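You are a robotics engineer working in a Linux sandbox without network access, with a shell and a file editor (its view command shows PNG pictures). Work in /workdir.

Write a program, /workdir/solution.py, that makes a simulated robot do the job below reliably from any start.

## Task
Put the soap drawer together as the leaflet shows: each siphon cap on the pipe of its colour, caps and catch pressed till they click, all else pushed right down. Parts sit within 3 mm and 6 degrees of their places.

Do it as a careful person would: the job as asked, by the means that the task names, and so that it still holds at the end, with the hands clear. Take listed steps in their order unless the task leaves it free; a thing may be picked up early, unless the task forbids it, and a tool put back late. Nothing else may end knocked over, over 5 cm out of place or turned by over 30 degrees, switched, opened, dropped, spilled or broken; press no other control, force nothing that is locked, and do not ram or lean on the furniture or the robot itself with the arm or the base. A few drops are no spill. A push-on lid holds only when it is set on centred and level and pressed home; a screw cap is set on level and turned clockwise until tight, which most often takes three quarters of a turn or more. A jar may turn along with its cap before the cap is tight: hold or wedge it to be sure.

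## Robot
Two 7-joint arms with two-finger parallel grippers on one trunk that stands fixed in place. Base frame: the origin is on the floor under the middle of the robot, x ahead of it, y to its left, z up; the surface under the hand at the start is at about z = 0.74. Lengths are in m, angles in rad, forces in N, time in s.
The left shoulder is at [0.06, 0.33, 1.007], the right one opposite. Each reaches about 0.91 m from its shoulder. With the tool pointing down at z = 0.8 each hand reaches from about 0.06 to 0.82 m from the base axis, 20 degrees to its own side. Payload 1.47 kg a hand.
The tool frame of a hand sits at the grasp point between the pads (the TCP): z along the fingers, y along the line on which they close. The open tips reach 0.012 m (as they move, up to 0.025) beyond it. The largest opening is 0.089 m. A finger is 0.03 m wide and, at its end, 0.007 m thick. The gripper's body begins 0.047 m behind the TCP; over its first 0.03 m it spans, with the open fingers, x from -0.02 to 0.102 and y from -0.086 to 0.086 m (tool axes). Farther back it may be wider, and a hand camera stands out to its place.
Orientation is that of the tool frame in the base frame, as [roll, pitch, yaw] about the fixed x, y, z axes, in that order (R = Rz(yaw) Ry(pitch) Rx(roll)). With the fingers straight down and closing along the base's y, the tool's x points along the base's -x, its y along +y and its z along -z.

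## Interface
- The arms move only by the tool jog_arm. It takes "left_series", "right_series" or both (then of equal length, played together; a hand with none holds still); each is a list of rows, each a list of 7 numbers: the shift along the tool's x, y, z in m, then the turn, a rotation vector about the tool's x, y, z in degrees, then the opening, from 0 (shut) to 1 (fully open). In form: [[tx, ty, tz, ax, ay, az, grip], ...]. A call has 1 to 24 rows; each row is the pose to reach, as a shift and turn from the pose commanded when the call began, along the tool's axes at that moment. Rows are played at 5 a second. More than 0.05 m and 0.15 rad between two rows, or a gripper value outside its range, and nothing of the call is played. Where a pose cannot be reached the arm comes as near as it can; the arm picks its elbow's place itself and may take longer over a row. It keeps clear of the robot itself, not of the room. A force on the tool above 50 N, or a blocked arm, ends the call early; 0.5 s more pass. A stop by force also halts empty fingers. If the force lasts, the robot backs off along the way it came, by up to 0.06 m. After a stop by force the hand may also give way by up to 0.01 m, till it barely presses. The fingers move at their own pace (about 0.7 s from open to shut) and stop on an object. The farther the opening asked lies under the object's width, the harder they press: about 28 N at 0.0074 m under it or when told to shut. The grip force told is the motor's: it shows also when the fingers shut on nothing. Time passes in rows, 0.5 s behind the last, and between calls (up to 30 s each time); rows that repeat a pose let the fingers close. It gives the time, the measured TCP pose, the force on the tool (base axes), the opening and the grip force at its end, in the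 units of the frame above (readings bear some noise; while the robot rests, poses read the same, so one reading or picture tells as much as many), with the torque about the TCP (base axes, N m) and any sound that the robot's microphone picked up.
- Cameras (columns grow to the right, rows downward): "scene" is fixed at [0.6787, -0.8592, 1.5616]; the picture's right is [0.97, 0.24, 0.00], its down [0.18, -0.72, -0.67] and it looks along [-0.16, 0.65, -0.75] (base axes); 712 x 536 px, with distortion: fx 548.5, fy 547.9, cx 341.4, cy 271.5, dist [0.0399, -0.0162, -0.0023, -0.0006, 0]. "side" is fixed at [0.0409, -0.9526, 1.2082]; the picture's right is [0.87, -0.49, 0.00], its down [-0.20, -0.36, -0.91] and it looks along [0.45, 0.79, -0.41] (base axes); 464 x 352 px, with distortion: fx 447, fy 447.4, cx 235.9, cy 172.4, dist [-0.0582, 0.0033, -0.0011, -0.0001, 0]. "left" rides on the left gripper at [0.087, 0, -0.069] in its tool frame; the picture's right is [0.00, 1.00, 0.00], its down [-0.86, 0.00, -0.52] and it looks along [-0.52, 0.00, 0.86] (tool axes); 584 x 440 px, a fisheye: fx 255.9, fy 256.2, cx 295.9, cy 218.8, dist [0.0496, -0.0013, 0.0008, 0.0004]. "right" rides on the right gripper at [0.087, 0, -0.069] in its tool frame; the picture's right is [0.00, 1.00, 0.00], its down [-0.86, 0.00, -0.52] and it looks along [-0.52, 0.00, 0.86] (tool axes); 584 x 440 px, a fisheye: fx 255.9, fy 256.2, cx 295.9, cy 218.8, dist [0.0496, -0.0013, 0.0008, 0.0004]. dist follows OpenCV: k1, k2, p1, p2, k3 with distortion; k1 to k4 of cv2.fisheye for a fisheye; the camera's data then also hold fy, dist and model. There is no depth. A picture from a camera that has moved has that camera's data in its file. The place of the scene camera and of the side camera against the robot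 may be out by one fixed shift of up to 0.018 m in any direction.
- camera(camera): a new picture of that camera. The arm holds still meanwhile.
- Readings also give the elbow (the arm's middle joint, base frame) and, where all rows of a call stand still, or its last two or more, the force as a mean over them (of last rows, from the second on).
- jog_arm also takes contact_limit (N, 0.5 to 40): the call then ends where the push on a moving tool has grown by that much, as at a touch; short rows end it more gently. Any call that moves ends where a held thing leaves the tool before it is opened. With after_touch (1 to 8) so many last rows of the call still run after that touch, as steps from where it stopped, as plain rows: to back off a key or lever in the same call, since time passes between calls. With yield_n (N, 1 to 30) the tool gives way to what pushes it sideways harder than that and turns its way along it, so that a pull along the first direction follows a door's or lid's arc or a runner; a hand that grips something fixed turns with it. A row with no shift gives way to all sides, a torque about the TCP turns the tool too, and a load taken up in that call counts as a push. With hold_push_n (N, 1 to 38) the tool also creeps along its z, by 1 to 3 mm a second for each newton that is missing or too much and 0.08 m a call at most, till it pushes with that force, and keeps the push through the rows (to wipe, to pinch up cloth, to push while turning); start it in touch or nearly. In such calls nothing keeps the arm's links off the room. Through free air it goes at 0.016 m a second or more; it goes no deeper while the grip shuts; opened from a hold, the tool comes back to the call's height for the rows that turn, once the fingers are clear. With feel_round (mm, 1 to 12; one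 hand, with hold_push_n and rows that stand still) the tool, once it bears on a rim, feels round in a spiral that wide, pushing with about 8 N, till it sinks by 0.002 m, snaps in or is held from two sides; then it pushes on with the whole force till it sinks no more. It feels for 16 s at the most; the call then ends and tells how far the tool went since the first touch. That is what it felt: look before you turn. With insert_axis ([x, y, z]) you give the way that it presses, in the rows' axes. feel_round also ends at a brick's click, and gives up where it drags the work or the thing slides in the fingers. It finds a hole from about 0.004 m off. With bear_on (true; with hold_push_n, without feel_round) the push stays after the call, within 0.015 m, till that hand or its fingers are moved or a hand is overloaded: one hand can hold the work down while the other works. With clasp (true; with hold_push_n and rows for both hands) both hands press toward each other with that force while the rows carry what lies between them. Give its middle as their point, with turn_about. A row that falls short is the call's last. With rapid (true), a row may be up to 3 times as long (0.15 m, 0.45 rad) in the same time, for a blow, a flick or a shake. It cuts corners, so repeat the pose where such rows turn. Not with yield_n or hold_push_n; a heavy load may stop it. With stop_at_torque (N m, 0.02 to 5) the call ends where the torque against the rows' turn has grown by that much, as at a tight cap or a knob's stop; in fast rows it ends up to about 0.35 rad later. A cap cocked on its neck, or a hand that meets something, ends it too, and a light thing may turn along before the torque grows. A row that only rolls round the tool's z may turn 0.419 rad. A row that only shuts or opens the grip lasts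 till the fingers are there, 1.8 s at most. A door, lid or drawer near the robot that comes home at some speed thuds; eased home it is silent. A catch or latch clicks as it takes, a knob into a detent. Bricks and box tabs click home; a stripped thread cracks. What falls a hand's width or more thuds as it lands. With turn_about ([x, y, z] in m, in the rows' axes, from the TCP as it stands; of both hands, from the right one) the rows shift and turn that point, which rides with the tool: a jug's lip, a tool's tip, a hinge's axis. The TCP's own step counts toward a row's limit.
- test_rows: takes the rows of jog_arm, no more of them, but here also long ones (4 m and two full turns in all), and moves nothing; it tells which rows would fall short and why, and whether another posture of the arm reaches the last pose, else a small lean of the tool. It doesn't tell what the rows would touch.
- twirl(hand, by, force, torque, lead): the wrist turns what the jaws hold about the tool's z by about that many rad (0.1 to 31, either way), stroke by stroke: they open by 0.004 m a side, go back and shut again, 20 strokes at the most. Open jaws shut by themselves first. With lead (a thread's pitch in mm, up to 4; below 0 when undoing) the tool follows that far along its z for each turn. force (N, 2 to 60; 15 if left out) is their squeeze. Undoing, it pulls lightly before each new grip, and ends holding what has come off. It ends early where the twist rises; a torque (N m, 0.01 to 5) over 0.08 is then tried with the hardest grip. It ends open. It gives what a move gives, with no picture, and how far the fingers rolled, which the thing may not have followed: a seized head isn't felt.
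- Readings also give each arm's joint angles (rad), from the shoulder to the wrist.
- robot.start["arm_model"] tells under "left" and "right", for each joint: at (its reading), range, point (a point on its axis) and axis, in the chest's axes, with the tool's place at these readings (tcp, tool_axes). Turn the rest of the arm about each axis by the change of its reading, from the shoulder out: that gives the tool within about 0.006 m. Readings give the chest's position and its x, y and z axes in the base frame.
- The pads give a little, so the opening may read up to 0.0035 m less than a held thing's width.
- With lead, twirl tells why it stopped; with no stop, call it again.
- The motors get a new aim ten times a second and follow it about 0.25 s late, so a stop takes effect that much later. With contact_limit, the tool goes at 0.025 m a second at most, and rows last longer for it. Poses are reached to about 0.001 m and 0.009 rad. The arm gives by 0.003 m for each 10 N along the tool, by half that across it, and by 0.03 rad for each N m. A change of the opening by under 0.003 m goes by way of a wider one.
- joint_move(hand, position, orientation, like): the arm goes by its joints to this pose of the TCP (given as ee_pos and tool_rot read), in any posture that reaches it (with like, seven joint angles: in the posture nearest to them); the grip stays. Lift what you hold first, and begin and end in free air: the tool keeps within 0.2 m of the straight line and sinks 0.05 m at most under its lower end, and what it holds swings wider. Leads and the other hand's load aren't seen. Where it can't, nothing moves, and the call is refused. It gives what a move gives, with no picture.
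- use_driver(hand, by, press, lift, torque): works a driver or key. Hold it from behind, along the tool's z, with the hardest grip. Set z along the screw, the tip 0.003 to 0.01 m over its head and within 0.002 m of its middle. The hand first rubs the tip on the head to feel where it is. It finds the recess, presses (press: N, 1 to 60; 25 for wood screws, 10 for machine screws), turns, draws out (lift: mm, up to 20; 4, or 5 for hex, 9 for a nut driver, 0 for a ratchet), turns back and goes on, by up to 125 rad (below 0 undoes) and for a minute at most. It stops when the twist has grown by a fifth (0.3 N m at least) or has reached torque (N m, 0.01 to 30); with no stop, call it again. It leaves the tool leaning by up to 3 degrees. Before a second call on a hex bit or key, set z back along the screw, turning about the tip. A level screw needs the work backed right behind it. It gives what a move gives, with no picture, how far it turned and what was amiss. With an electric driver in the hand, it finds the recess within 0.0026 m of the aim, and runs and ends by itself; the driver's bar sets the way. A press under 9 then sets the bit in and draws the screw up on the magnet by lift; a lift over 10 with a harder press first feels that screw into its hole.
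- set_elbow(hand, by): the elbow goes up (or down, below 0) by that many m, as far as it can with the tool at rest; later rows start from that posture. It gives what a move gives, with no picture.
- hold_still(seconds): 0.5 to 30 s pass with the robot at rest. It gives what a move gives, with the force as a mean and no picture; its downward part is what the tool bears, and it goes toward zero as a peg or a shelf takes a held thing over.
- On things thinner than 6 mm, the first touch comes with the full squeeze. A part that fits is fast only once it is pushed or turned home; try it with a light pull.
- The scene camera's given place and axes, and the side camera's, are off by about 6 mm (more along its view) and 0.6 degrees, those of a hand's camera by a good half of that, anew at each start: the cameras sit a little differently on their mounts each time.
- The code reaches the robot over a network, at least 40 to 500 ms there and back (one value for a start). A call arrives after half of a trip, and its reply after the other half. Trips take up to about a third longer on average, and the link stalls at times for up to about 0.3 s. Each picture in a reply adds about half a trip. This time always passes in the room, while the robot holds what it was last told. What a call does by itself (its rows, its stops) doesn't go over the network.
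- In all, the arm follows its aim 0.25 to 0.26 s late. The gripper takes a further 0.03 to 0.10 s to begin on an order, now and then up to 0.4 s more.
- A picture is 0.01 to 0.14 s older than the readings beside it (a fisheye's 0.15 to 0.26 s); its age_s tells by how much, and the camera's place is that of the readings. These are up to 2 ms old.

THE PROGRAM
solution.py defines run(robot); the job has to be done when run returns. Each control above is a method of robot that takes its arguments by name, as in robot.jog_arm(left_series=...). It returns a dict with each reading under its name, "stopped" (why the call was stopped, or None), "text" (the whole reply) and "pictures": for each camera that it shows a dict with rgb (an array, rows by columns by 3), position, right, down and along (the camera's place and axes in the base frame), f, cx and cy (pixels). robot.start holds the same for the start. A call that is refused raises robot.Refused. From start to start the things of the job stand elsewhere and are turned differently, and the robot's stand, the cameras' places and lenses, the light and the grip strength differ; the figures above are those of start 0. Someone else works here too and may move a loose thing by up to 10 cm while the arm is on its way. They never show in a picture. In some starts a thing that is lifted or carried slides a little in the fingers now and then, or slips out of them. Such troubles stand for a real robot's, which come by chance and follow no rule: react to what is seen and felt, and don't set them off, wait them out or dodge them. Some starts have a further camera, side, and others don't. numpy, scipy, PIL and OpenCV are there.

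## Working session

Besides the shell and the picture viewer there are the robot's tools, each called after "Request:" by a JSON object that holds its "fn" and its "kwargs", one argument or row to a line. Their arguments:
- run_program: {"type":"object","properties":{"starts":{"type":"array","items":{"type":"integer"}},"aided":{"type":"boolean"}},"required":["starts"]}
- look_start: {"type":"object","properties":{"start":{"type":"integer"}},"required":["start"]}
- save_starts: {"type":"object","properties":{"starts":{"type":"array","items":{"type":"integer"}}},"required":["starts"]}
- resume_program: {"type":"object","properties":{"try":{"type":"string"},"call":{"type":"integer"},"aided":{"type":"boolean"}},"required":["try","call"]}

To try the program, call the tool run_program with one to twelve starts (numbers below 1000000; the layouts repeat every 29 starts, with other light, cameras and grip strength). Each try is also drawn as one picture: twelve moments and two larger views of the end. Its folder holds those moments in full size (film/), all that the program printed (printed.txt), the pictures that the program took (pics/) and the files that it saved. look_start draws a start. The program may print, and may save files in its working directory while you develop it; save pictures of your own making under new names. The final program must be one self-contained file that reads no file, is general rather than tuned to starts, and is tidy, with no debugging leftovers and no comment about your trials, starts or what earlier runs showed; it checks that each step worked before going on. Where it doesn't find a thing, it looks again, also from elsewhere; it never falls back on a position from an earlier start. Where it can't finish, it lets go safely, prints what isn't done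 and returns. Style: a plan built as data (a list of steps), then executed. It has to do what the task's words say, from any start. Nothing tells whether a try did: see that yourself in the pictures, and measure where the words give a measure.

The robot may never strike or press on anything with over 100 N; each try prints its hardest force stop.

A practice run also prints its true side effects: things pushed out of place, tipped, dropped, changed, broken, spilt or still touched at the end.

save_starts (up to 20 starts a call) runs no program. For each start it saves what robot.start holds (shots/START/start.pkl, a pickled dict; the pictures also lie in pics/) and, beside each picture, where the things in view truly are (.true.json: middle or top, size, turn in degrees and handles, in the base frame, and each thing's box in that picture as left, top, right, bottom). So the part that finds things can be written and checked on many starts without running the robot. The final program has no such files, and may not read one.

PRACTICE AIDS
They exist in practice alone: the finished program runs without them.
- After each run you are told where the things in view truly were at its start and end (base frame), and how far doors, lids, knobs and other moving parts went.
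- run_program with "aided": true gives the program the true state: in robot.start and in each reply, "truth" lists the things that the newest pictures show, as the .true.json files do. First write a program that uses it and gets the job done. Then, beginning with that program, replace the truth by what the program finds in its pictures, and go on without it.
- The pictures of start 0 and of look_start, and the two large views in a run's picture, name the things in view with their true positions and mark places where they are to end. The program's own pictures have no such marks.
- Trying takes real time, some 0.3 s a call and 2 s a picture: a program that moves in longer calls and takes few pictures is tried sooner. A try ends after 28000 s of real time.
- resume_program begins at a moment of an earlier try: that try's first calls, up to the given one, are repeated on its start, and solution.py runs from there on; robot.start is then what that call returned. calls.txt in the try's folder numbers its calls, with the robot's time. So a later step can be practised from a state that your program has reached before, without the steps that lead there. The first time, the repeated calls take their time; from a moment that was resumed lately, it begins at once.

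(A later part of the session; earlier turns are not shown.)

```bash
cd /workdir; cat src/70_look* src/80_grasp*
```

```text
# ---------------------------------------------------------------- looking

SEEN, CLEARLY_SEEN = 0.22, 0.36
SURVEY_SPOTS = ((0.52, 0.06), (0.72, 0.1), (0.72, 0.4), (0.5, 0.38))


def picture(cell, hand):
    reply = cell.robot.camera(camera=hand.side)
    return View(reply["pictures"][hand.side], hand.lens, Boxes.joined([hand.boxes(), cell.other(hand).body()]))


def looking(hand, point, distance, heading, lean):
    """The tool frame from which the camera sees the point, a little above the fingers."""
    rotation = turn(heading * Z) @ turn(lean * Y) @ DOWN
    return pose(point - rotation @ carry(hand.camera, [0, -0.12 * distance, distance]), rotation)


def viewpoints(cell, hand, kind, frame, distance, earlier):
    """Free tool frames to look at a thing from: first those near at hand that show much of it, and anew."""
    middle, other = carry(frame, kind.shape.middle), cell.other(hand)
    tools = [looking(hand, middle, distance, heading, lean) for heading in np.arange(16) * np.pi / 8
             for lean in (0.5, 0.25, 0.0, -0.25, -0.5, -0.75)]
    busy = Boxes.joined([whole_arm(other).at(pose(-drop * Z)) for drop in (0, 0.06) if other.load])
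    things = cell.things()
    screens = Boxes.joined([cell.screens(kind)] + [other.body()] * bool(other.load))
    choices = []
    for tool, joints, fine in zip(tools, *hand.chain.solve(tools)):
        boxes = outfit(hand).at(tool)
        if not fine or hand.chain.slack(tool) < 0 or boxes.lowest() < SAFE_HEIGHT or room(boxes, things) < 0.02:
            continue
        if Boxes.joined([boxes, hand.chain.links(joints)]).clearance(busy, 0.05) < 0.03:
            continue
        eye = (tool @ hand.camera)[:3, 3]
        index, outline = kind.shape.edges_from(carry(inverse(frame), eye))
        points = carry(frame, kind.shape.points[index[outline]])
        shown = ~Boxes.joined([screens, boxes]).hide(eye, points)
        if shown.mean() > 0.15:
            spread = np.linalg.eigvalsh(np.cov(unit(points[shown] - eye).T))[1:].prod() ** 0.25
            news = min([np.linalg.norm(np.cross(unit(eye - middle), unit(view.frame[:3, 3] - middle)))
                        for view in earlier] + [0.8])
            choices.append((np.log(shown.mean() * spread * (news + 0.05)) - 0.07 * effort(hand, tool, joints), tool))
    return [tool for _, tool in sorted(choices, key=lambda choice: -choice[0])]


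def look_at(cell, hands, kind, frame, distance, earlier):
    """A picture of a thing by the first of the hands that gets to a viewpoint, or None."""
    for hand in hands:
        for tool in [tool for extra in (0, 0.05, 0.12) for tool in
                     viewpoints(cell, hand, kind, frame, distance + extra, earlier)[:2]][:2]:
            try:
                travel(cell, hand, tool, aside=not cell.other(hand).load)
                return picture(cell, hand)
            except Trouble:
                pass
    return None


def nearest_hands(cell, point):
    return sorted(cell.hands, key=lambda hand: np.linalg.norm(hand.chain.shoulder - point) + bool(hand.load))


def survey(cell):
    """Pictures of the whole table, straight down from high above."""
    views, rotation = [], turn(np.pi * Z) @ turn(0.54 * Y) @ DOWN
    for hand in (hand for hand in cell.hands if not hand.load):
        park(cell, cell.other(hand))
        hand.asked = IDLE_OPENING
        for x, y in SURVEY_SPOTS:
            eye = hand.outward * y + [x, 0, TABLE + 0.41]
            travel(cell, hand, pose(eye - rotation @ hand.camera[:3, 3], rotation))
            views.append(picture(cell, hand))
    return views


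def search(cell, kind, views, rests, within=np.inf):
    """The best fit of a thing anywhere so near its last known place, or None."""
    near = carry(cell.at.get(kind, np.eye(4)), kind.shape.middle)
    others = {other: frame for other, frame in cell.at.items() if other is not kind}
    walls = [other.shape.boxes.at(frame).grown(0.005) for other, frame in others.items()
             if other in (SHELL, PANEL) and kind.shape.colour == "white"]
    fits = identify(kind, rests, views, cell.ground.floors(others, near, within),
                    Boxes.joined([cell.screens(kind), *walls]))
    return fits[0] if fits else None


def calibrate(cell):
    """Learns how the two cameras really sit, from pictures of the shell from several sides."""
    views = []
    for hand in cell.hands[::-1]:
        own = []
        for _ in range(4):
            own += filter(None, [look_at(cell, [hand], SHELL, cell.at[SHELL], 0.22, own)])
        views += own
    fit = settled(SHELL, cell.at[SHELL], cell.screens(SHELL))
    former = [(hand.lens.twist, hand.lens.weight) for hand in cell.hands]
    adjust([fit], views, WIDE, calibrate=True)
    if fit.score < CLEARLY_SEEN:
        for hand, (twist_before, weight) in zip(cell.hands, former):
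            hand.lens.twist, hand.lens.weight = twist_before, weight
        raise Trouble("the shell was not seen clearly")
    cell.note(SHELL, fit.frame)


def take_stock(cell):
    """Finds the table, the shell and then every other thing."""
    cell.at.clear()
    views = survey(cell)
    cell.ground = Ground(views)
    shell = search(cell, SHELL, views[:4], rests_of(SHELL)[:1])
    if shell is None:
        raise Trouble("the shell was not found")
    cell.note(SHELL, shell.frame)
    calibrate(cell)
    for kind in (RACK, PANEL, BLUE_CAP, YELLOW_CAP, SIEVE, CUP, COVER, CATCH, ORANGE, GREEN, DIVIDER):
        for rests in (rests_of(kind)[:3 if kind in (CATCH, DIVIDER) else 1], rests_of(kind)):
            fit = search(cell, kind, views, rests)
            if fit and fit.score > SEEN:
                cell.note(kind, fit.frame)
                break


def half_turns(kind, frame):
    """The frame, and those half a turn from it in which the thing may look much the same."""
    axes = {DIVIDER: (X, Y, Z), ORANGE: (X,), GREEN: (X,), COVER: (Z,), PANEL: (Z,)}.get(kind, ())
    about = pose(kind.shape.middle * Z)
    return [frame] + [frame @ about @ pose(rotation=turn(np.pi * axis)) @ inverse(about) for axis in axes]


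def refit(cell, kind, views, frames):
    """The best fit of a resting thing that starts from one of the frames."""
    return best_fit(lambda frame: settled(kind, frame, cell.screens(kind)), frames, views)


def locate(cell, kind):
    """Looks closely at a thing, and farther and farther round if it is not there; gives the views of it."""
    views = []
    for attempt, within in enumerate((0.14, 0.14, 0.3, np.inf, 0.14, 0.14)):
        if kind in cell.at:
            hands = nearest_hands(cell, cell.at[kind][:3, 3])
            distance = 0.3 if within > 0.2 else 0.22 if kind is SHELL else 0.17
            views += filter(None, [look_at(cell, hands, kind, cell.at[kind], distance, views[-2:])])
            fit = refit(cell, kind, views[-2:], half_turns(kind, cell.at[kind]))
            if fit.score > CLEARLY_SEEN - 0.02 * attempt:
                cell.note(kind, fit.frame)
                if attempt or stands_firmly(kind, fit.frame):
                    return views[-2:]
                continue
        if within == np.inf or kind not in cell.at:
            views, within = survey(cell), np.inf
        fit = search(cell, kind, views, rests_of(kind)[:1 if kind is SHELL else None], within)
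        if fit and fit.score > SEEN:
            cell.note(kind, fit.frame)
    raise Trouble(f"the {kind.name} was not found")


def regauge(cell, hand, views, turned=False):
    """The best fit of a held thing: as it was taken or, where that is clearly better, slid between the pads."""
    kind, screens = hand.load.kind, cell.screens(hand.load.kind)
    contact = hand.frame @ pose(Z * (tip_reach(hand.load.grasp.width) - 0.007))

    def pinched(shift, swing, frame):
        play = leeway(frame, hand.frame[:3, :3], (shift, 0.0007, shift), (0.015, swing, 0.015))
        return Fit(kind.shape, frame, play, screens)

    starts = half_turns(kind, hand.held())[:None if turned else 1]
    fit = best_fit(functools.partial(pinched, 0.001, 0.008), starts, views)
    slides = [(0, 0, 0)] + [(x, z, swing) for x in (-0.008, 0, 0.008) for z in (0, 0.008)
                            for swing in (-0.4, -0.2, 0, 0.2, 0.4) if fit.score < CLEARLY_SEEN + 0.15]
    starts = [contact @ twist([x, 0, z, 0, swing, 0]) @ inverse(contact) @ fit.prior for x, z, swing in slides]
    slid = best_fit(functools.partial(pinched, 0.005, 0.1), starts, views, [FAR])
    return slid if slid.score > fit.score + 0.05 else fit


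def measured(cell, kind, views, turned=False):
    """A thing's frame as the pictures show it, held or at rest; None if it is not about where it was taken to be."""
    hand = cell.holder(kind)
    fit = regauge(cell, hand, views, turned) if hand else refit(cell, kind, views, [cell.at[kind]])
    return fit.frame if fit.score > SEEN else None


def remeasure(cell, kind, views, turned=False):
    """Sets a thing's frame right by the pictures; false if they do not show it there."""
    frame = measured(cell, kind, views, turned)
    if frame is not None:
        cell.note(kind, frame)
    return frame is not None

# ---------------------------------------------------------------- choosing grasps

BACK_OFF = 0.045
TILTS = np.radians([0, 12, -12, 24, -24, 36, -36, 48, -48])
PICK_SPARES, RELEASE_SPARES = (0.016, 0.009, 0.005), (0.014, 0.007, 0.004)


@dataclass
class Stand:
    """A hand at a thing: its grasp, the thing's frame, how wide the fingers may open there, and the cost."""
    hand: Hand
    grasp: Grasp
    thing: np.ndarray
    opening: float
    cost: float = 0.0

    @property
    def tool(self):
        return self.thing @ self.grasp.frame


@functools.lru_cache(None)
def grasps_of(kind, pressing=False):
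    """Every grasp that a thing's pinches allow, or every way to press on it."""
    grasps = []
    for rank, pinch in enumerate(pinch for pinch in kind.pinches if (pinch.width == 0) == pressing):
        width, across = pinch.width / 1000, np.eye(3)[pinch.axis]
        ways = [side * axis for axis in np.delete(np.eye(3), pinch.axis, 0) for side in (1, -1)]
        for (k, point), (j, depth), way, tilt in itertools.product(
                enumerate(pinch.points), enumerate(pinch.depths), ways, TILTS):
            aside = np.cross(across, way)
            along = way * np.cos(tilt) + aside * np.sin(tilt)
            tip = (point + way * (depth - 15 * abs(np.sin(tilt))) + aside * 10 * np.sin(2 * tilt)) / 1000
            grasps += [Grasp(pose(tip - along * tip_reach(width), np.c_[np.cross(closing, along), closing, along]),
                             width, 0.25 * rank ** 2 + 0.02 * k + 0.12 * j) for closing in (across, -across)]
    return grasps


@functools.lru_cache(None)
def skewed_grasps_of(kind):
    """Grasps that come at a thing's faces askew; they do for sliding it, as it turns to fit the fingers."""
    return [Grasp(about @ standing(0, 0, 0, skew) @ inverse(about) @ grasp.frame, grasp.width, grasp.cost + abs(skew))
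            for grasp in grasps_of(kind) if grasp.frame[2, 2] < -0.5 and abs(grasp.frame[2, 1]) < 0.1
            for about in [pose(carry(grasp.frame, 0.015 * Z))] for skew in (-0.7, -0.45, -0.2, 0.2, 0.45, 0.7)]


def drawing_back(tool, opening):
    """The room that a hand takes on its way to a frame or from it."""
    return Boxes.joined([hand_boxes(round(opening, 3)).at(backed(tool, share * BACK_OFF))
                         for share in np.linspace(0, 1, 4)])


def lifting(tool, opening):
    return Boxes.joined([hand_boxes(round(opening, 3)).at(shifted(tool, rise * Z)) for rise in (0, 0.02, 0.04)])


@functools.lru_cache(None)
def goes_round(kind, grasp, opening):
    """Whether the hand gets into a grasp without meeting the thing itself."""
    return drawing_back(grasp.frame, opening).clearance(kind.shape.boxes, 0.0) > -0.0008


def stands(cell, hand, kind, frame, grasps, spares):
    """For each grasp that it can, the best way for a hand to take or leave a thing in a frame."""
    frames, obstacles, found = np.array(kind.alike(frame)), cell.things(kind), []
    tools = frames @ np.reshape([grasp.frame for grasp in grasps], (-1, 1, 4, 4))
    tilt = np.arccos(np.clip(-tools[..., 2, 2], -1, 1))
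    slack = np.minimum(hand.chain.slack(tools), hand.chain.slack(pose(0.05 * Z) @ tools))
    likely = (tilt < 1.0) & (slack > 0)
    joints, fine = hand.chain.solve(tools[likely])
    costs = 2 * tilt ** 2 + 0.2 * ramp(slack, 0.03, 0)
    costs[likely] += np.where(fine, 0.2 * ramp(np.abs(joints[:, 6]), 2.0, 2.85), np.inf)
    costs[~likely] = np.inf
    for grasp, row, bounds in zip(grasps, tools, costs):
        best = Stand(hand, grasp, frame, 0.0, np.inf)
        for k, (rank, spare) in itertools.product(np.argsort(bounds), enumerate(spares)):
            cost, opening = bounds[k] + grasp.cost + 0.06 * rank ** 2, min(FULL_OPENING, grasp.width + spare)
            if cost < best.cost and goes_round(kind, grasp, opening):
                wide = room(Boxes.joined([drawing_back(row[k], opening), lifting(row[k], grasp.width)]), obstacles, 0.004)
                cost += 0.6 * ramp(wide, 0.004, 0)
                if wide > 0.0008 and cost < best.cost:
                    best = Stand(hand, grasp, frames[k], opening, cost)
        found += [best] * bool(best.cost < np.inf)
    return sorted(found, key=lambda stand: stand.cost)


def all_stands(cell, kind, frame, grasps, spares):
    return sorted((stand for hand in cell.hands for stand in stands(cell, hand, kind, frame, grasps, spares)),
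                  key=lambda stand: stand.cost)


def picks_of(cell, kind, frame):
    return all_stands(cell, kind, frame, grasps_of(kind), PICK_SPARES)


def best_carry(cell, kind, picks, frame):
    """The best of the picks from which the same hand can leave the thing in the frame, with that stand."""
    pairs = []
    for hand in cell.hands:
        own = {pick.grasp: pick for pick in picks if pick.hand is hand}
        pairs += [(own[place.grasp], place) for place in stands(cell, hand, kind, frame, list(own), RELEASE_SPARES)]
    return min(pairs, key=lambda pair: pair[0].cost + pair[1].cost, default=None)


def free_frames(cell, kind, rests):
    """Frames in which a thing could rest on free table, first where both hands reach best."""
    radius = np.linalg.norm(kind.shape.corners - kind.shape.middle, axis=1).max()
    spots, obstacles = cell.ground.grid[::6, ::6].reshape(-1, 3), cell.things(kind)
    spots = sorted(spots[cell.ground.margin(spots) > radius + 0.02],
                   key=lambda spot: max(np.linalg.norm(hand.chain.shoulder - spot) for hand in cell.hands))
    for spot, rest, heading in itertools.product(spots, rests, np.arange(0, 2 * np.pi / min(kind.fold, 2), np.pi / 4)):
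        frame = standing(*spot[:2], 0, heading) @ rest
        if spot[0] > 0.36 and kind.shape.boxes.at(frame).clearance(obstacles) > 0.028:
            yield frame


def best_stopover(cell, kind, picks, rests, goal=None):
    """A pick and a place on the table for a thing; if a goal is given, one from which it can be carried there."""
    pairs = (best_carry(cell, kind, picks, frame) for frame in itertools.islice(free_frames(cell, kind, rests), 60))
    for pick, place in itertools.islice(filter(None, pairs), 8):
        if goal is None or best_carry(cell, kind, picks_of(cell, kind, place.thing), goal):
            return pick, place
    return None


def meeting(giver, taker):
    """A frame above the table in which both hands can have their grasps on a thing, or None."""
    one, other = giver.grasp.frame, taker.grasp.frame
    if not -0.6 < one[:3, 2] @ other[:3, 2] < 0.75 or drawing_back(one, giver.grasp.width + 0.012).clearance(
            drawing_back(other, taker.grasp.width + PICK_SPARES[0]), 0.008) < 0.007:
        return None
    across, up, outward = unit(other[:3, 2] - one[:3, 2]), -unit(other[:3, 2] + one[:3, 2]), giver.hand.outward
    level = np.c_[np.cross(outward, Z), outward, Z] @ np.c_[np.cross(across, up), across, up].T
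    frames = np.array([pose((ahead, 0, TABLE + 0.2), turn(heading * Z) @ level) @ pose(-(one + other)[:3, 3] / 2)
                       for heading in (0, 0.35, -0.35, 0.7, -0.7) for ahead in (0.5, 0.44, 0.56)])
    postures = [stand.hand.chain.solve(frames @ stand.grasp.frame) for stand in (giver, taker)]
    for frame, giving, gives, taking, takes in zip(frames, *postures[0], *postures[1]):
        if gives and takes and giver.hand.chain.links(giving).clearance(taker.hand.chain.links(taking)) > 0.02:
            return frame
    return None


def best_handover(cell, kind, picks, goal):
    """The stands of a hand that can pick a thing and of the other, which can take it from there to the goal."""
    places = [Stand(place.hand, Grasp(same @ place.grasp.frame, place.grasp.width), goal, 0.0, place.cost)
              for place in all_stands(cell, kind, goal, grasps_of(kind), RELEASE_SPARES)[:150]
              for same in kind.alike(np.eye(4))[::max(1, kind.fold // 4)]]
    pairs = [(pick, place) for pick in picks[:150] for place in places if pick.hand is not place.hand]
    for pick, place in sorted(pairs, key=lambda pair: pair[0].cost + pair[1].cost):
        frame = meeting(pick, place)
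        if frame is not None:
            return pick, Stand(place.hand, place.grasp, frame, min(FULL_OPENING, place.grasp.width + PICK_SPARES[0]))
    return None


def ease(cell, step, shell):
    """How easily the hand that is to bring a part reaches its place, were the shell in that frame."""
    spot = pose(carry(shell, step.place[:3, 3] * [1, 1, 0]) + 0.11 * Z, DOWN)
    near = nearest_hands(cell, cell.at.get(step.kind, shell)[:3, 3])
    return min(hand.chain.slack(spot) for hand in near[:2 if step.kind is DIVIDER else 1])


def first_slide(cell, kind, picks, frames):
    """The first of the frames to which one of the picks can slide a thing over free table, with that pick."""
    start, boxes = cell.at[kind], kind.shape.boxes
    obstacles = cell.things(kind, *(cell.contents() if kind is SHELL else ()))
    tight = min(0.008, boxes.at(start).clearance(obstacles) - 0.001)
    for frame in frames:
        path = np.array(glide(start, frame, 0.015))
        if cell.ground.margin(carry(frame, boxes.middle)).min() < 0.02 or any(
                boxes.at(passed).clearance(obstacles) < tight for passed in path):
            continue
        for pick in picks[:40]:
            tools, chain = path @ inverse(start) @ pick.tool, pick.hand.chain
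            if chain.slack(tools).min() > 0 and all(room(drawing_back(tool, pick.opening), obstacles) > 0.002
                                                    for tool in tools) and chain.solve(tools)[1].all():
                return pick, tools[-1]
    return None


def shifts_of(frame):
    return [shifted(frame, (x, y, 0)) for x in np.arange(-0.24, 0.07, 0.015) for y in np.arange(-0.18, 0.19, 0.015)]


def shell_slide(cell, steps):
    """A slide of the shell to where the steps left are easier and the last part has room; or None."""
    shell, last = cell.at[SHELL], steps[-1]
    whole = Boxes.joined([SHELL.shape.boxes, last.kind.shape.boxes.at(last.place)])
    obstacles = cell.things(SHELL, *cell.contents(), last.kind)

    def worth(frame):
        eases = np.minimum([ease(cell, step, frame) for step in steps], 0.03)
        cramped = ramp(whole.at(frame).clearance(obstacles), 0.008, 0.002)
        return (eases[0] + eases.min() + eases.mean()) / 3 - 0.05 * gap(frame, shell)[0] - 0.05 * cramped

    needed = worth(shell) + 0.012
    frames = sorted((frame for frame in shifts_of(shell) if worth(frame) > needed), key=worth, reverse=True)
    return frames and first_slide(cell, SHELL, picks_of(cell, SHELL, shell), frames)


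def nearer_slide(cell, kind, picks):
    """A slide that brings a far thing within easy reach, or nearer to it; or None."""
    start = cell.at[kind]

    def worth(frame):
        spot = pose(carry(frame, kind.shape.middle) + 0.02 * Z, DOWN)
        return min(0.02, max(hand.chain.slack(spot) for hand in cell.hands)) - 0.1 * gap(frame, start)[0]

    needed = worth(start) + 0.02
    frames = sorted((frame for frame in shifts_of(start) if worth(frame) > needed), key=worth, reverse=True)
    return frames and first_slide(cell, kind, picks or all_stands(
        cell, kind, start, skewed_grasps_of(kind), (0.016, 0.028, 0.04)), frames)
```

```bash
cd /workdir; cat src/90_act* src/95_plan*; cat mock.py; cat t5.py; cat fd.py
```

```text
# ---------------------------------------------------------------- handling things

HOVER = 0.064
TOUCH, DRAG, PUSHES = 5.0, 14.0, (10.0, 15.0, 21.0, 28.0)
NUDGES = np.array([(0, 0), (0, 0), (1, 0), (-1, 0), (0, 1), (0, -1)]) * 0.0012


def draw_back(hand, distance=BACK_OFF):
    hand.follow(glide(hand.frame, backed(hand.frame, distance), 0.006))


def lift(hand, height):
    hand.follow(glide(hand.frame, shifted(hand.frame, height * Z), 0.009))


def seize(cell, kind, stand, views, squarely=True):
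    """Comes up to a thing, makes sure by one more look that it is still there, and shuts the fingers on it."""
    hand, giver, before = stand.hand, cell.holder(kind), cell.where(kind)
    hand.asked = stand.opening
    travel(cell, hand, backed(stand.tool, BACK_OFF), aside=not giver)
    view = picture(cell, hand)
    alone = measured(cell, kind, [view])
    if alone is None:
        raise Trouble(f"the {kind.name} is no longer where it was seen")
    if np.linalg.norm(carry(alone - before, kind.shape.middle)) > 0.006 or not remeasure(cell, kind, [view] + views):
        cell.note(kind, alone)
    thing = cell.where(kind) @ inverse(before) @ stand.thing
    if kind.fold > 2:
        thing[:3, :3] = turn(swing_between(stand.thing[:3, 2], thing[:3, 2])) @ stand.thing[:3, :3]
    tool = thing @ stand.grasp.frame
    if gap(tool, stand.tool)[0] > 0.005 or gap(tool, stand.tool)[1] > 0.12:
        raise Trouble(f"the {kind.name} has moved")
    hand.trim(backed(tool, 0.03), 0.0007)
    if hand.feel(tool, TOUCH) or gap(hand.frame, tool)[0] < 0.003:
        hand.trim(tool, 0.0007)
        hand.set_opening(0)
        load = Load(kind, Grasp(inverse(thing) @ hand.frame, stand.grasp.width))
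        if not squarely or load.fills(hand.opening):
            hand.load = load
            return
        hand.set_opening(stand.opening)
    draw_back(hand)
    raise Trouble(f"the fingers did not get hold of the {kind.name}")


def take(cell, kind, pick, views):
    seize(cell, kind, pick, views)
    lift(pick.hand, 0.04)
    check_load(cell, pick.hand)


def let_go(cell, hand, opening):
    cell.at[hand.load.kind], hand.load = hand.held(), None
    hand.set_opening(opening)
    draw_back(hand)


def put_down(cell, place):
    hand = place.hand
    travel(cell, hand, shifted(place.tool, 0.03 * Z))
    hand.feel(shifted(place.tool, -0.006 * Z), TOUCH / 2, 0.002)
    check_load(cell, hand)
    let_go(cell, hand, place.opening)


def watch(cell, hand, earlier=()):
    """Pictures of a held thing, by its own hand's camera and by the other's."""
    own = picture(cell, hand)
    other = look_at(cell, [cell.other(hand)], hand.load.kind, hand.held(), 0.2, [own, *earlier])
    hand.rest()
    check_load(cell, hand)
    return [own] + [other] * bool(other)


def hand_over(cell, giver, taker):
    """Passes a thing on in the air, once the pictures show that it is held as was thought."""
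    kind, grasp = giver.load.kind, giver.load.grasp
    travel(cell, giver, taker.thing @ grasp.frame)
    views = watch(cell, giver)
    views += watch(cell, giver, views[1:])[1:]
    if not remeasure(cell, kind, views, turned=True):
        raise Trouble(f"the {kind.name} was not seen in the hand")
    if gap(grasp.frame, giver.load.grasp.frame)[1] > 0.15 or gap(grasp.frame, giver.load.grasp.frame)[0] > 0.02:
        return
    seize(cell, kind, Stand(taker.hand, taker.grasp, giver.held(), taker.opening), views[1:])
    let_go(cell, giver, grasp.width + 0.012)
    park(cell, giver)


def slide(cell, kind, pick, tool):
    """Slides a thing over the table by as much as the tool's frame lies from the pick."""
    seize(cell, kind, pick, [], squarely=False)
    pick.hand.feel(shifted(pick.hand.frame, (tool - pick.tool)[:3, 3]), DRAG, 0.005)
    let_go(cell, pick.hand, pick.opening)
    locate(cell, kind)


def follow_shell(cell, views):
    """Brings the shell's frame up to date from pictures of the work on it."""
    if not remeasure(cell, SHELL, views):
        locate(cell, SHELL)
        raise Trouble("the shell had to be found again")


def push_home(hand, step, height):
    """Pushes harder and harder until the part clicks, or is down by the given measure of its height."""
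    for force in PUSHES if step.clicks else PUSHES[:2]:
        hand.push(force)
        if hand.clicked if step.clicks else height() < 0.001:
            break
    hand.push(1.0, 5)


def insert(cell, step, place):
    """Lines a held part up over its place, feels it in and pushes it home; true if it clicked."""
    hand, seat = place.hand, inverse(cell.at[SHELL]) @ place.thing

    def aim(height, nudge=(0, 0)):
        return cell.at[SHELL] @ pose((*nudge, height)) @ seat @ hand.load.grasp.frame

    def height():
        return hand.held()[2, 3] - TABLE - seat[2, 3]

    travel(cell, hand, aim(HOVER - seat[2, 3]))
    views, hand.clicked = watch(cell, hand), False
    for nudge in NUDGES:
        follow_shell(cell, views)
        remeasure(cell, step.kind, views, turned=True)
        if gap(aim(0), place.tool)[0] > 0.012 or gap(aim(0), place.tool)[1] > 0.1:
            return False
        hand.trim(aim(height(), nudge), 0.001)
        if hand.feel(aim(step.entry + 0.003, nudge), TOUCH):
            hand.trim(aim(step.entry + 0.003, nudge), 0.0003, step.lever)
            hand.feel(aim(-0.002, nudge), TOUCH, 0.002)
        check_load(cell, hand)
        if height() < step.entry - 0.005:
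            push_home(hand, step, height)
            reached = cell.at[SHELL] @ pose(max(0.0, height()) * Z) @ seat
            let_go(cell, hand, place.opening)
            cell.note(step.kind, reached)
            return hand.clicked
        lift(hand, max(0.006, HOVER - seat[2, 3] - height()))
        views = [picture(cell, each) for each in (hand, cell.other(hand))[:len(views)]]
    raise Trouble(f"the {step.kind.name} would not go in")


def press(cell, step):
    """Presses a part home with the shut fingers; true if it clicked."""
    stand = next(iter(all_stands(cell, step.kind, cell.at[step.kind], grasps_of(step.kind, True), (0,))), None)
    if stand is None:
        raise Trouble(f"no hand gets at the {step.kind.name} to press it")
    hand, home = stand.hand, stand.tool[2, 3] - misplacement(cell, step)[1]
    hand.asked, hand.clicked = 0.0, False
    travel(cell, hand, shifted(stand.tool, 0.03 * Z))
    hand.trim(shifted(stand.tool, 0.006 * Z), 0.0007)
    if not hand.feel(shifted(stand.tool, Z * (home - 0.005 - stand.tool[2, 3])), TOUCH, 0.002):
        push_home(hand, step, lambda: hand.frame[2, 3] - home)
    lift(hand, 0.04)
    return hand.clicked


def misplacement(cell, step):
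    """How far a part is beside its place, how far above it, and by how much it is turned."""
    goal, frame = cell.at[SHELL] @ step.place, cell.at[step.kind]
    off = carry(frame, step.kind.shape.middle) - carry(goal, step.kind.shape.middle)
    angle = min(gap(same, goal)[1] for same in step.kind.alike(frame))
    return np.linalg.norm(off[:2]), off[2], np.arccos(min(1, frame[2, 2])) if step.kind.fold > 2 else angle


def inspect(cell, step):
    """Looks at a part in the shell from two sides; gives the views if they show it there."""
    views, frame = [], cell.at[step.kind]
    for _ in range(2):
        views += filter(None, [look_at(cell, nearest_hands(cell, frame[:3, 3]), step.kind, frame, 0.17, views)])
    follow_shell(cell, views)
    return remeasure(cell, step.kind, views) and views

# ---------------------------------------------------------------- the plan

@dataclass
class Step:
    """A part, its place in the shell's frame, how far above that it first meets its guides, and whether it clicks."""
    kind: Kind
    place: np.ndarray
    entry: float
    clicks: bool = False

    @property
    def lever(self):
        return np.linalg.norm(self.kind.shape.corners[:, :2], axis=1).max().clip(0.03, 0.06)


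def at(x, y, z, degrees=0):
    return standing(x / 1000, y / 1000, z / 1000, np.radians(degrees))


PLAN = [
    Step(BLUE_CAP, at(41, -28, 12), entry=0.022, clicks=True),
    Step(YELLOW_CAP, at(41, 60, 12), entry=0.022, clicks=True),
    Step(DIVIDER, at(5, 0, 4), entry=0.048),
    Step(ORANGE, at(40.75, 0, 4, 90), entry=0.048),
    Step(GREEN, at(-35.75, 45.3, 4, 90), entry=0.048),
    Step(SIEVE, at(-35.75, 73.2, 4), entry=0.048),
    Step(CUP, at(-36, -40, 4.5), entry=0.0065),
    Step(COVER, at(40.75, -51, 40), entry=0.012),
    Step(CATCH, at(41, 113.6, 24), entry=0.016, clicks=True),
    Step(PANEL, at(0, -112, 0.5), entry=0.0515),
]


def steady_rests(kind):
    """The ways of resting in which a thing can be left on the table."""
    sizes = [np.ptp(carry(rest, kind.shape.corners), axis=0) for rest in rests_of(kind)]
    return [rest for k, (rest, size) in enumerate(zip(rests_of(kind), sizes))
            if size[2] < 1.5 * size[:2].min() or k == 0 and kind.stands]


def best_way(cell, step, picks):
    """The plainest way on for a part: its name, the pick that it begins with, and the stand that it leads to."""
    kind, goal = step.kind, cell.at[SHELL] @ step.place
    direct = best_carry(cell, kind, picks, goal)
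    ways = (("carry", lambda: direct and (kind.stands or direct[1].cost < 1.0) and direct),
            ("put down", lambda: kind.stands and best_stopover(cell, kind, picks, rests_of(kind)[:1], goal)),
            ("hand over", lambda: best_handover(cell, kind, picks, goal)),
            ("carry", lambda: direct),
            ("put down", lambda: best_stopover(cell, kind, picks, steady_rests(kind))))
    return next(((name, *pair) for name, way in ways if (pair := way())), (None, None, None))


def holding(hand):
    return [Stand(hand, hand.load.grasp, hand.held(), hand.opening)]


def fetch(cell, steps, views):
    """Picks a part up; where it or its place is hard to reach, it or the shell is slid nearer first."""
    step, kind = steps[0], steps[0].kind
    picks = picks_of(cell, kind, cell.at[kind])
    pair = best_carry(cell, kind, picks, cell.at[SHELL] @ step.place)
    if not pair or pair[1].cost > 0.6:
        if move := (ease(cell, step, cell.at[SHELL]) < 0 or step is steps[-1]) and shell_slide(cell, steps):
            return slide(cell, SHELL, *move)
        if move := (not picks or picks[0].cost > 1.2 and not kind.stands) and nearer_slide(cell, kind, picks):
            return slide(cell, kind, *move)
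    pick = best_way(cell, step, picks)[1]
    if pick is None:
        raise Trouble(f"no hand can get hold of the {kind.name}")
    take(cell, kind, pick, views)


def deliver(cell, step, hand):
    """Takes a held part on toward its place; true if it clicked in."""
    way, _, stand = best_way(cell, step, holding(hand))
    if way == "carry":
        return insert(cell, step, stand)
    if way is None:
        raise Trouble(f"there is no way on for the {step.kind.name}")
    put_down(cell, stand) if way == "put down" else hand_over(cell, hand, stand)
    return False


def is_over_place(cell, step):
    if step.kind not in cell.at:
        return False
    aside, above, angle = misplacement(cell, step)
    return aside < 0.004 and above < step.entry - 0.003 and angle < 0.15


def carry_out(cell, steps):
    """Works at the first of the steps until the pictures show it done; false if that does not come about."""
    step, clicked, presses = steps[0], False, 0
    for _ in range(24):
        try:
            if hand := cell.holder(step.kind):
                clicked, presses = deliver(cell, step, hand), 0
                continue
            views = is_over_place(cell, step) and inspect(cell, step) or locate(cell, step.kind)
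            placed = clicked or is_over_place(cell, step)
            down = placed and misplacement(cell, step)[1] < 0.0018
            if clicked or down and (presses or not step.clicks):
                cell.fitted.append(step.kind)
                return True
            if placed and presses < 2:
                presses += 1
                clicked = press(cell, step)
            else:
                fetch(cell, steps, views)
        except Trouble as trouble:
            print(f"{step.kind.name}: {trouble}")
    return False


def stand_clear(cell):
    """Puts down whatever is still held, and takes both hands away."""
    for hand in cell.hands:
        with contextlib.suppress(Trouble):
            if hand.load and (pair := best_stopover(cell, hand.load.kind, holding(hand), steady_rests(hand.load.kind))):
                put_down(cell, pair[1])
        with contextlib.suppress(Trouble):
            park(cell, hand)


def run(robot):
    cell, left = Cell(robot), list(PLAN)
    for _ in range(3):
        try:
            take_stock(cell)
        except Trouble as trouble:
            print(trouble)
            continue
        while left and carry_out(cell, left):
            left.pop(0)
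        break
    stand_clear(cell)
    print("Not done: " + ", ".join(step.kind.name for step in left) if left else "The drawer is put together.")
# planner-only mock over the saved layouts
exec(open('/workdir/fd.py').read())
import sys
class G:
    grid=plane_grid(WORK_AREA,TABLE,0.005)
    def __init__(s,back): s.back=back; s.back_row=Boxes.spanning([[(back,1.3),(-0.25,0.3),(TABLE-0.01,TABLE+0.27)],[(1.0,1.3),(-0.7,0.7),(TABLE-0.01,TABLE+0.27)]])
    def margin(s,p): return np.minimum(np.minimum(p[...,0]-0.27,s.back-p[...,0]),0.6-np.abs(p[...,1]))
def layout(s,variant=0):
    d={}
    for f in glob.glob(f'/workdir/shots/{s}/pics/*.true.json'):
        for t in json.load(open(f))['things']: d[t['name']]=t
    class R: start=pickle.load(open(f'/workdir/shots/{s}/start.pkl','rb'))
    cell=Cell(R)
    for n,k in NAMES.items():
        if n not in d: continue
        t=d[n]; yaw=np.radians(t['yaw']+90*(k in (ORANGE,GREEN))); sg=1 if variant%2 else -1
        Rm=turn(yaw*Z)@turn(sg*np.radians(t['tilt'])*Y)
        if k is DIVIDER and t['tilt']>60: Rm=turn(yaw*Z)@turn(sg*np.pi/2*Y); t['centre'][2]=max(t['centre'][2],0.7475)
        F=pose(t['centre']-Rm@k.shape.middle,Rm)
        if t['tilt']==0 and F[2,3]<TABLE+0.002: F[2,3]=TABLE
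        cell.at[k]=F
    back=max(carry(F,k.shape.corners)[:,0].max() for k,F in cell.at.items() if abs(F[1,3])<0.3)+0.09
    cell.ground=G(back); return cell
def show(st): return '%s w%.0f t%.0f c%.2f'%(st.hand.side[0],st.grasp.width*1000,np.degrees(np.arccos(min(1,-st.tool[2,2]))),st.cost)
if __name__=='__main__':
  for s in map(int,sys.argv[1:]):
    cell=layout(s,s); out=[]; t0=time.time()
    def locate(c,k): return []
    def take(c,k,p,v): p.hand.frame=p.tool; p.hand.load=Load(k,p.grasp); cur.append('pick '+show(p))
    def slide(c,k,p,t): d=(t-p.tool)[:3,3]; cur.append('SLIDE %s %s %s'%(k.name[-5:],show(p),np.round(d[:2]*100,1))); c.note(k,shifted(c.at[k],d))
    def put_down(c,p): cur.append('PUT '+show(p)+str(np.round(p.thing[:2,3],2))); c.note(p.hand.load.kind,p.thing); p.hand.load=None
    def hand_over(c,g,t): cur.append('HAND '+show(t)); t.hand.load=Load(g.load.kind,t.grasp); t.hand.frame=t.tool; g.load=None
    def insert(c,st,p): cur.append('in '+show(p)); c.note(st.kind,p.thing); p.hand.load=None; return True
    for k,step in enumerate(PLAN):
        cur=[]; ok=False
        if step.kind not in cell.at: out.append(step.kind.name+' unseen'); cell.at[step.kind]=cell.at[SHELL]@step.place; cell.fitted.append(step.kind); continue
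        try:
            for _ in range(8):
                h=cell.holder(step.kind)
                if h:
                    if deliver(cell,step,h): ok=True; break
                else: fetch(cell,PLAN[k:],[])
        except Trouble as e: cur.append('FAIL '+str(e))
        for h in cell.hands: h.load=None
        cell.at[step.kind]=cell.at[SHELL]@step.place; cell.fitted.append(step.kind)
        tot=sum(float(c.split(' c')[1][:4]) for c in cur if ' c' in c and 'FAIL' not in c and 'SLIDE' not in c)
        if not ok or len(cur)>2+(step.kind is DIVIDER) or tot>1.0 or len(sys.argv)<4: out.append(step.kind.name.split()[-1 if step.kind not in (ORANGE,) else 0]+': '+', '.join(cur)+('' if ok else ' !!!'))
    print(s,'%.0fs'%(time.time()-t0),' | '.join(out),flush=True)
# replay take_stock's searches on all dumped runs
exec(open('/workdir/rp.py').read())
def stock(run):
    L=[load(run,n) for n in range(1,18)]; c=L[16][0]; V=[v for _,v in L[:8]]; T={}
    for cc,_ in L[:16]: T.update(cc.truth)
    for (cc,v) in L[:8]: v.lens=c.hands[v.tag[0]=='r'].lens
    c.at={SHELL:c.at[SHELL]}; return c,V,T
if __name__=='__main__':
  for run in sys.argv[1:]:
    c,V,T=stock(run); out=[]; t0=time.time()
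    for kind in (RACK, PANEL, BLUE_CAP, YELLOW_CAP, SIEVE, CUP, COVER, CATCH, ORANGE, GREEN, DIVIDER):
        fit=search(c,kind,V,rests_of(kind)[:3 if kind in (CATCH, DIVIDER) else 1])
        if fit is None: out.append(kind.name+' NONE'); continue
        c.note(kind,fit.frame); e=np.linalg.norm(carry(fit.frame,kind.shape.middle)-T[kind]['centre'])*1000 if kind in T else -1
        if e>5 or fit.score<0.3 or kind.shape.colour=='white': out.append('%s %.2f e%.0f d%.2f'%(kind.name.split()[-1],fit.score,e,doubt_of_cover(fit,best_views(V,fit.frame[:3,3],4))))
    print(run,'%.0fs'%(time.time()-t0),' | '.join(out),flush=True)
exec(open('/workdir/dev.py').read())
NAMES={'soap drawer shell':SHELL,'grey draining rack':RACK,'blue siphon cap':BLUE_CAP,'yellow siphon cap':YELLOW_CAP,'long grey divider':DIVIDER,'short orange divider':ORANGE,'green liquid gate':GREEN,'black powder sieve':SIEVE,'purple gel cup':CUP,'teal softener cover':COVER,'red release catch':CATCH,'white front panel':PANEL}
STARTS=(58,60,61,63,65,69,70,71,76,79,80,83)
def data(s):
    pics,start=pickle.load(open(f'/workdir/runs/008_start{s}/pics.pkl','rb'))
    L={'left':Lens(),'right':Lens()}; C={k:Chain(start,k) for k in L}; V=[]; T={}
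    for p in pics:
        b=[]
        for side,(fr,op,j) in p['hands'].items():
            b.append(hand_boxes(round(op,3)).at(fr))
            if side!=p['cam']: b.append(C[side].links(j))
        v=View(p,L[p['cam']],Boxes.joined(b)); v.tag=p['tag']; v.cam=p['cam']; V.append(v)
        for t in p['truth']:
            if t['name'] in NAMES: T[NAMES[t['name']]]=t
    return V,T,L,start
```

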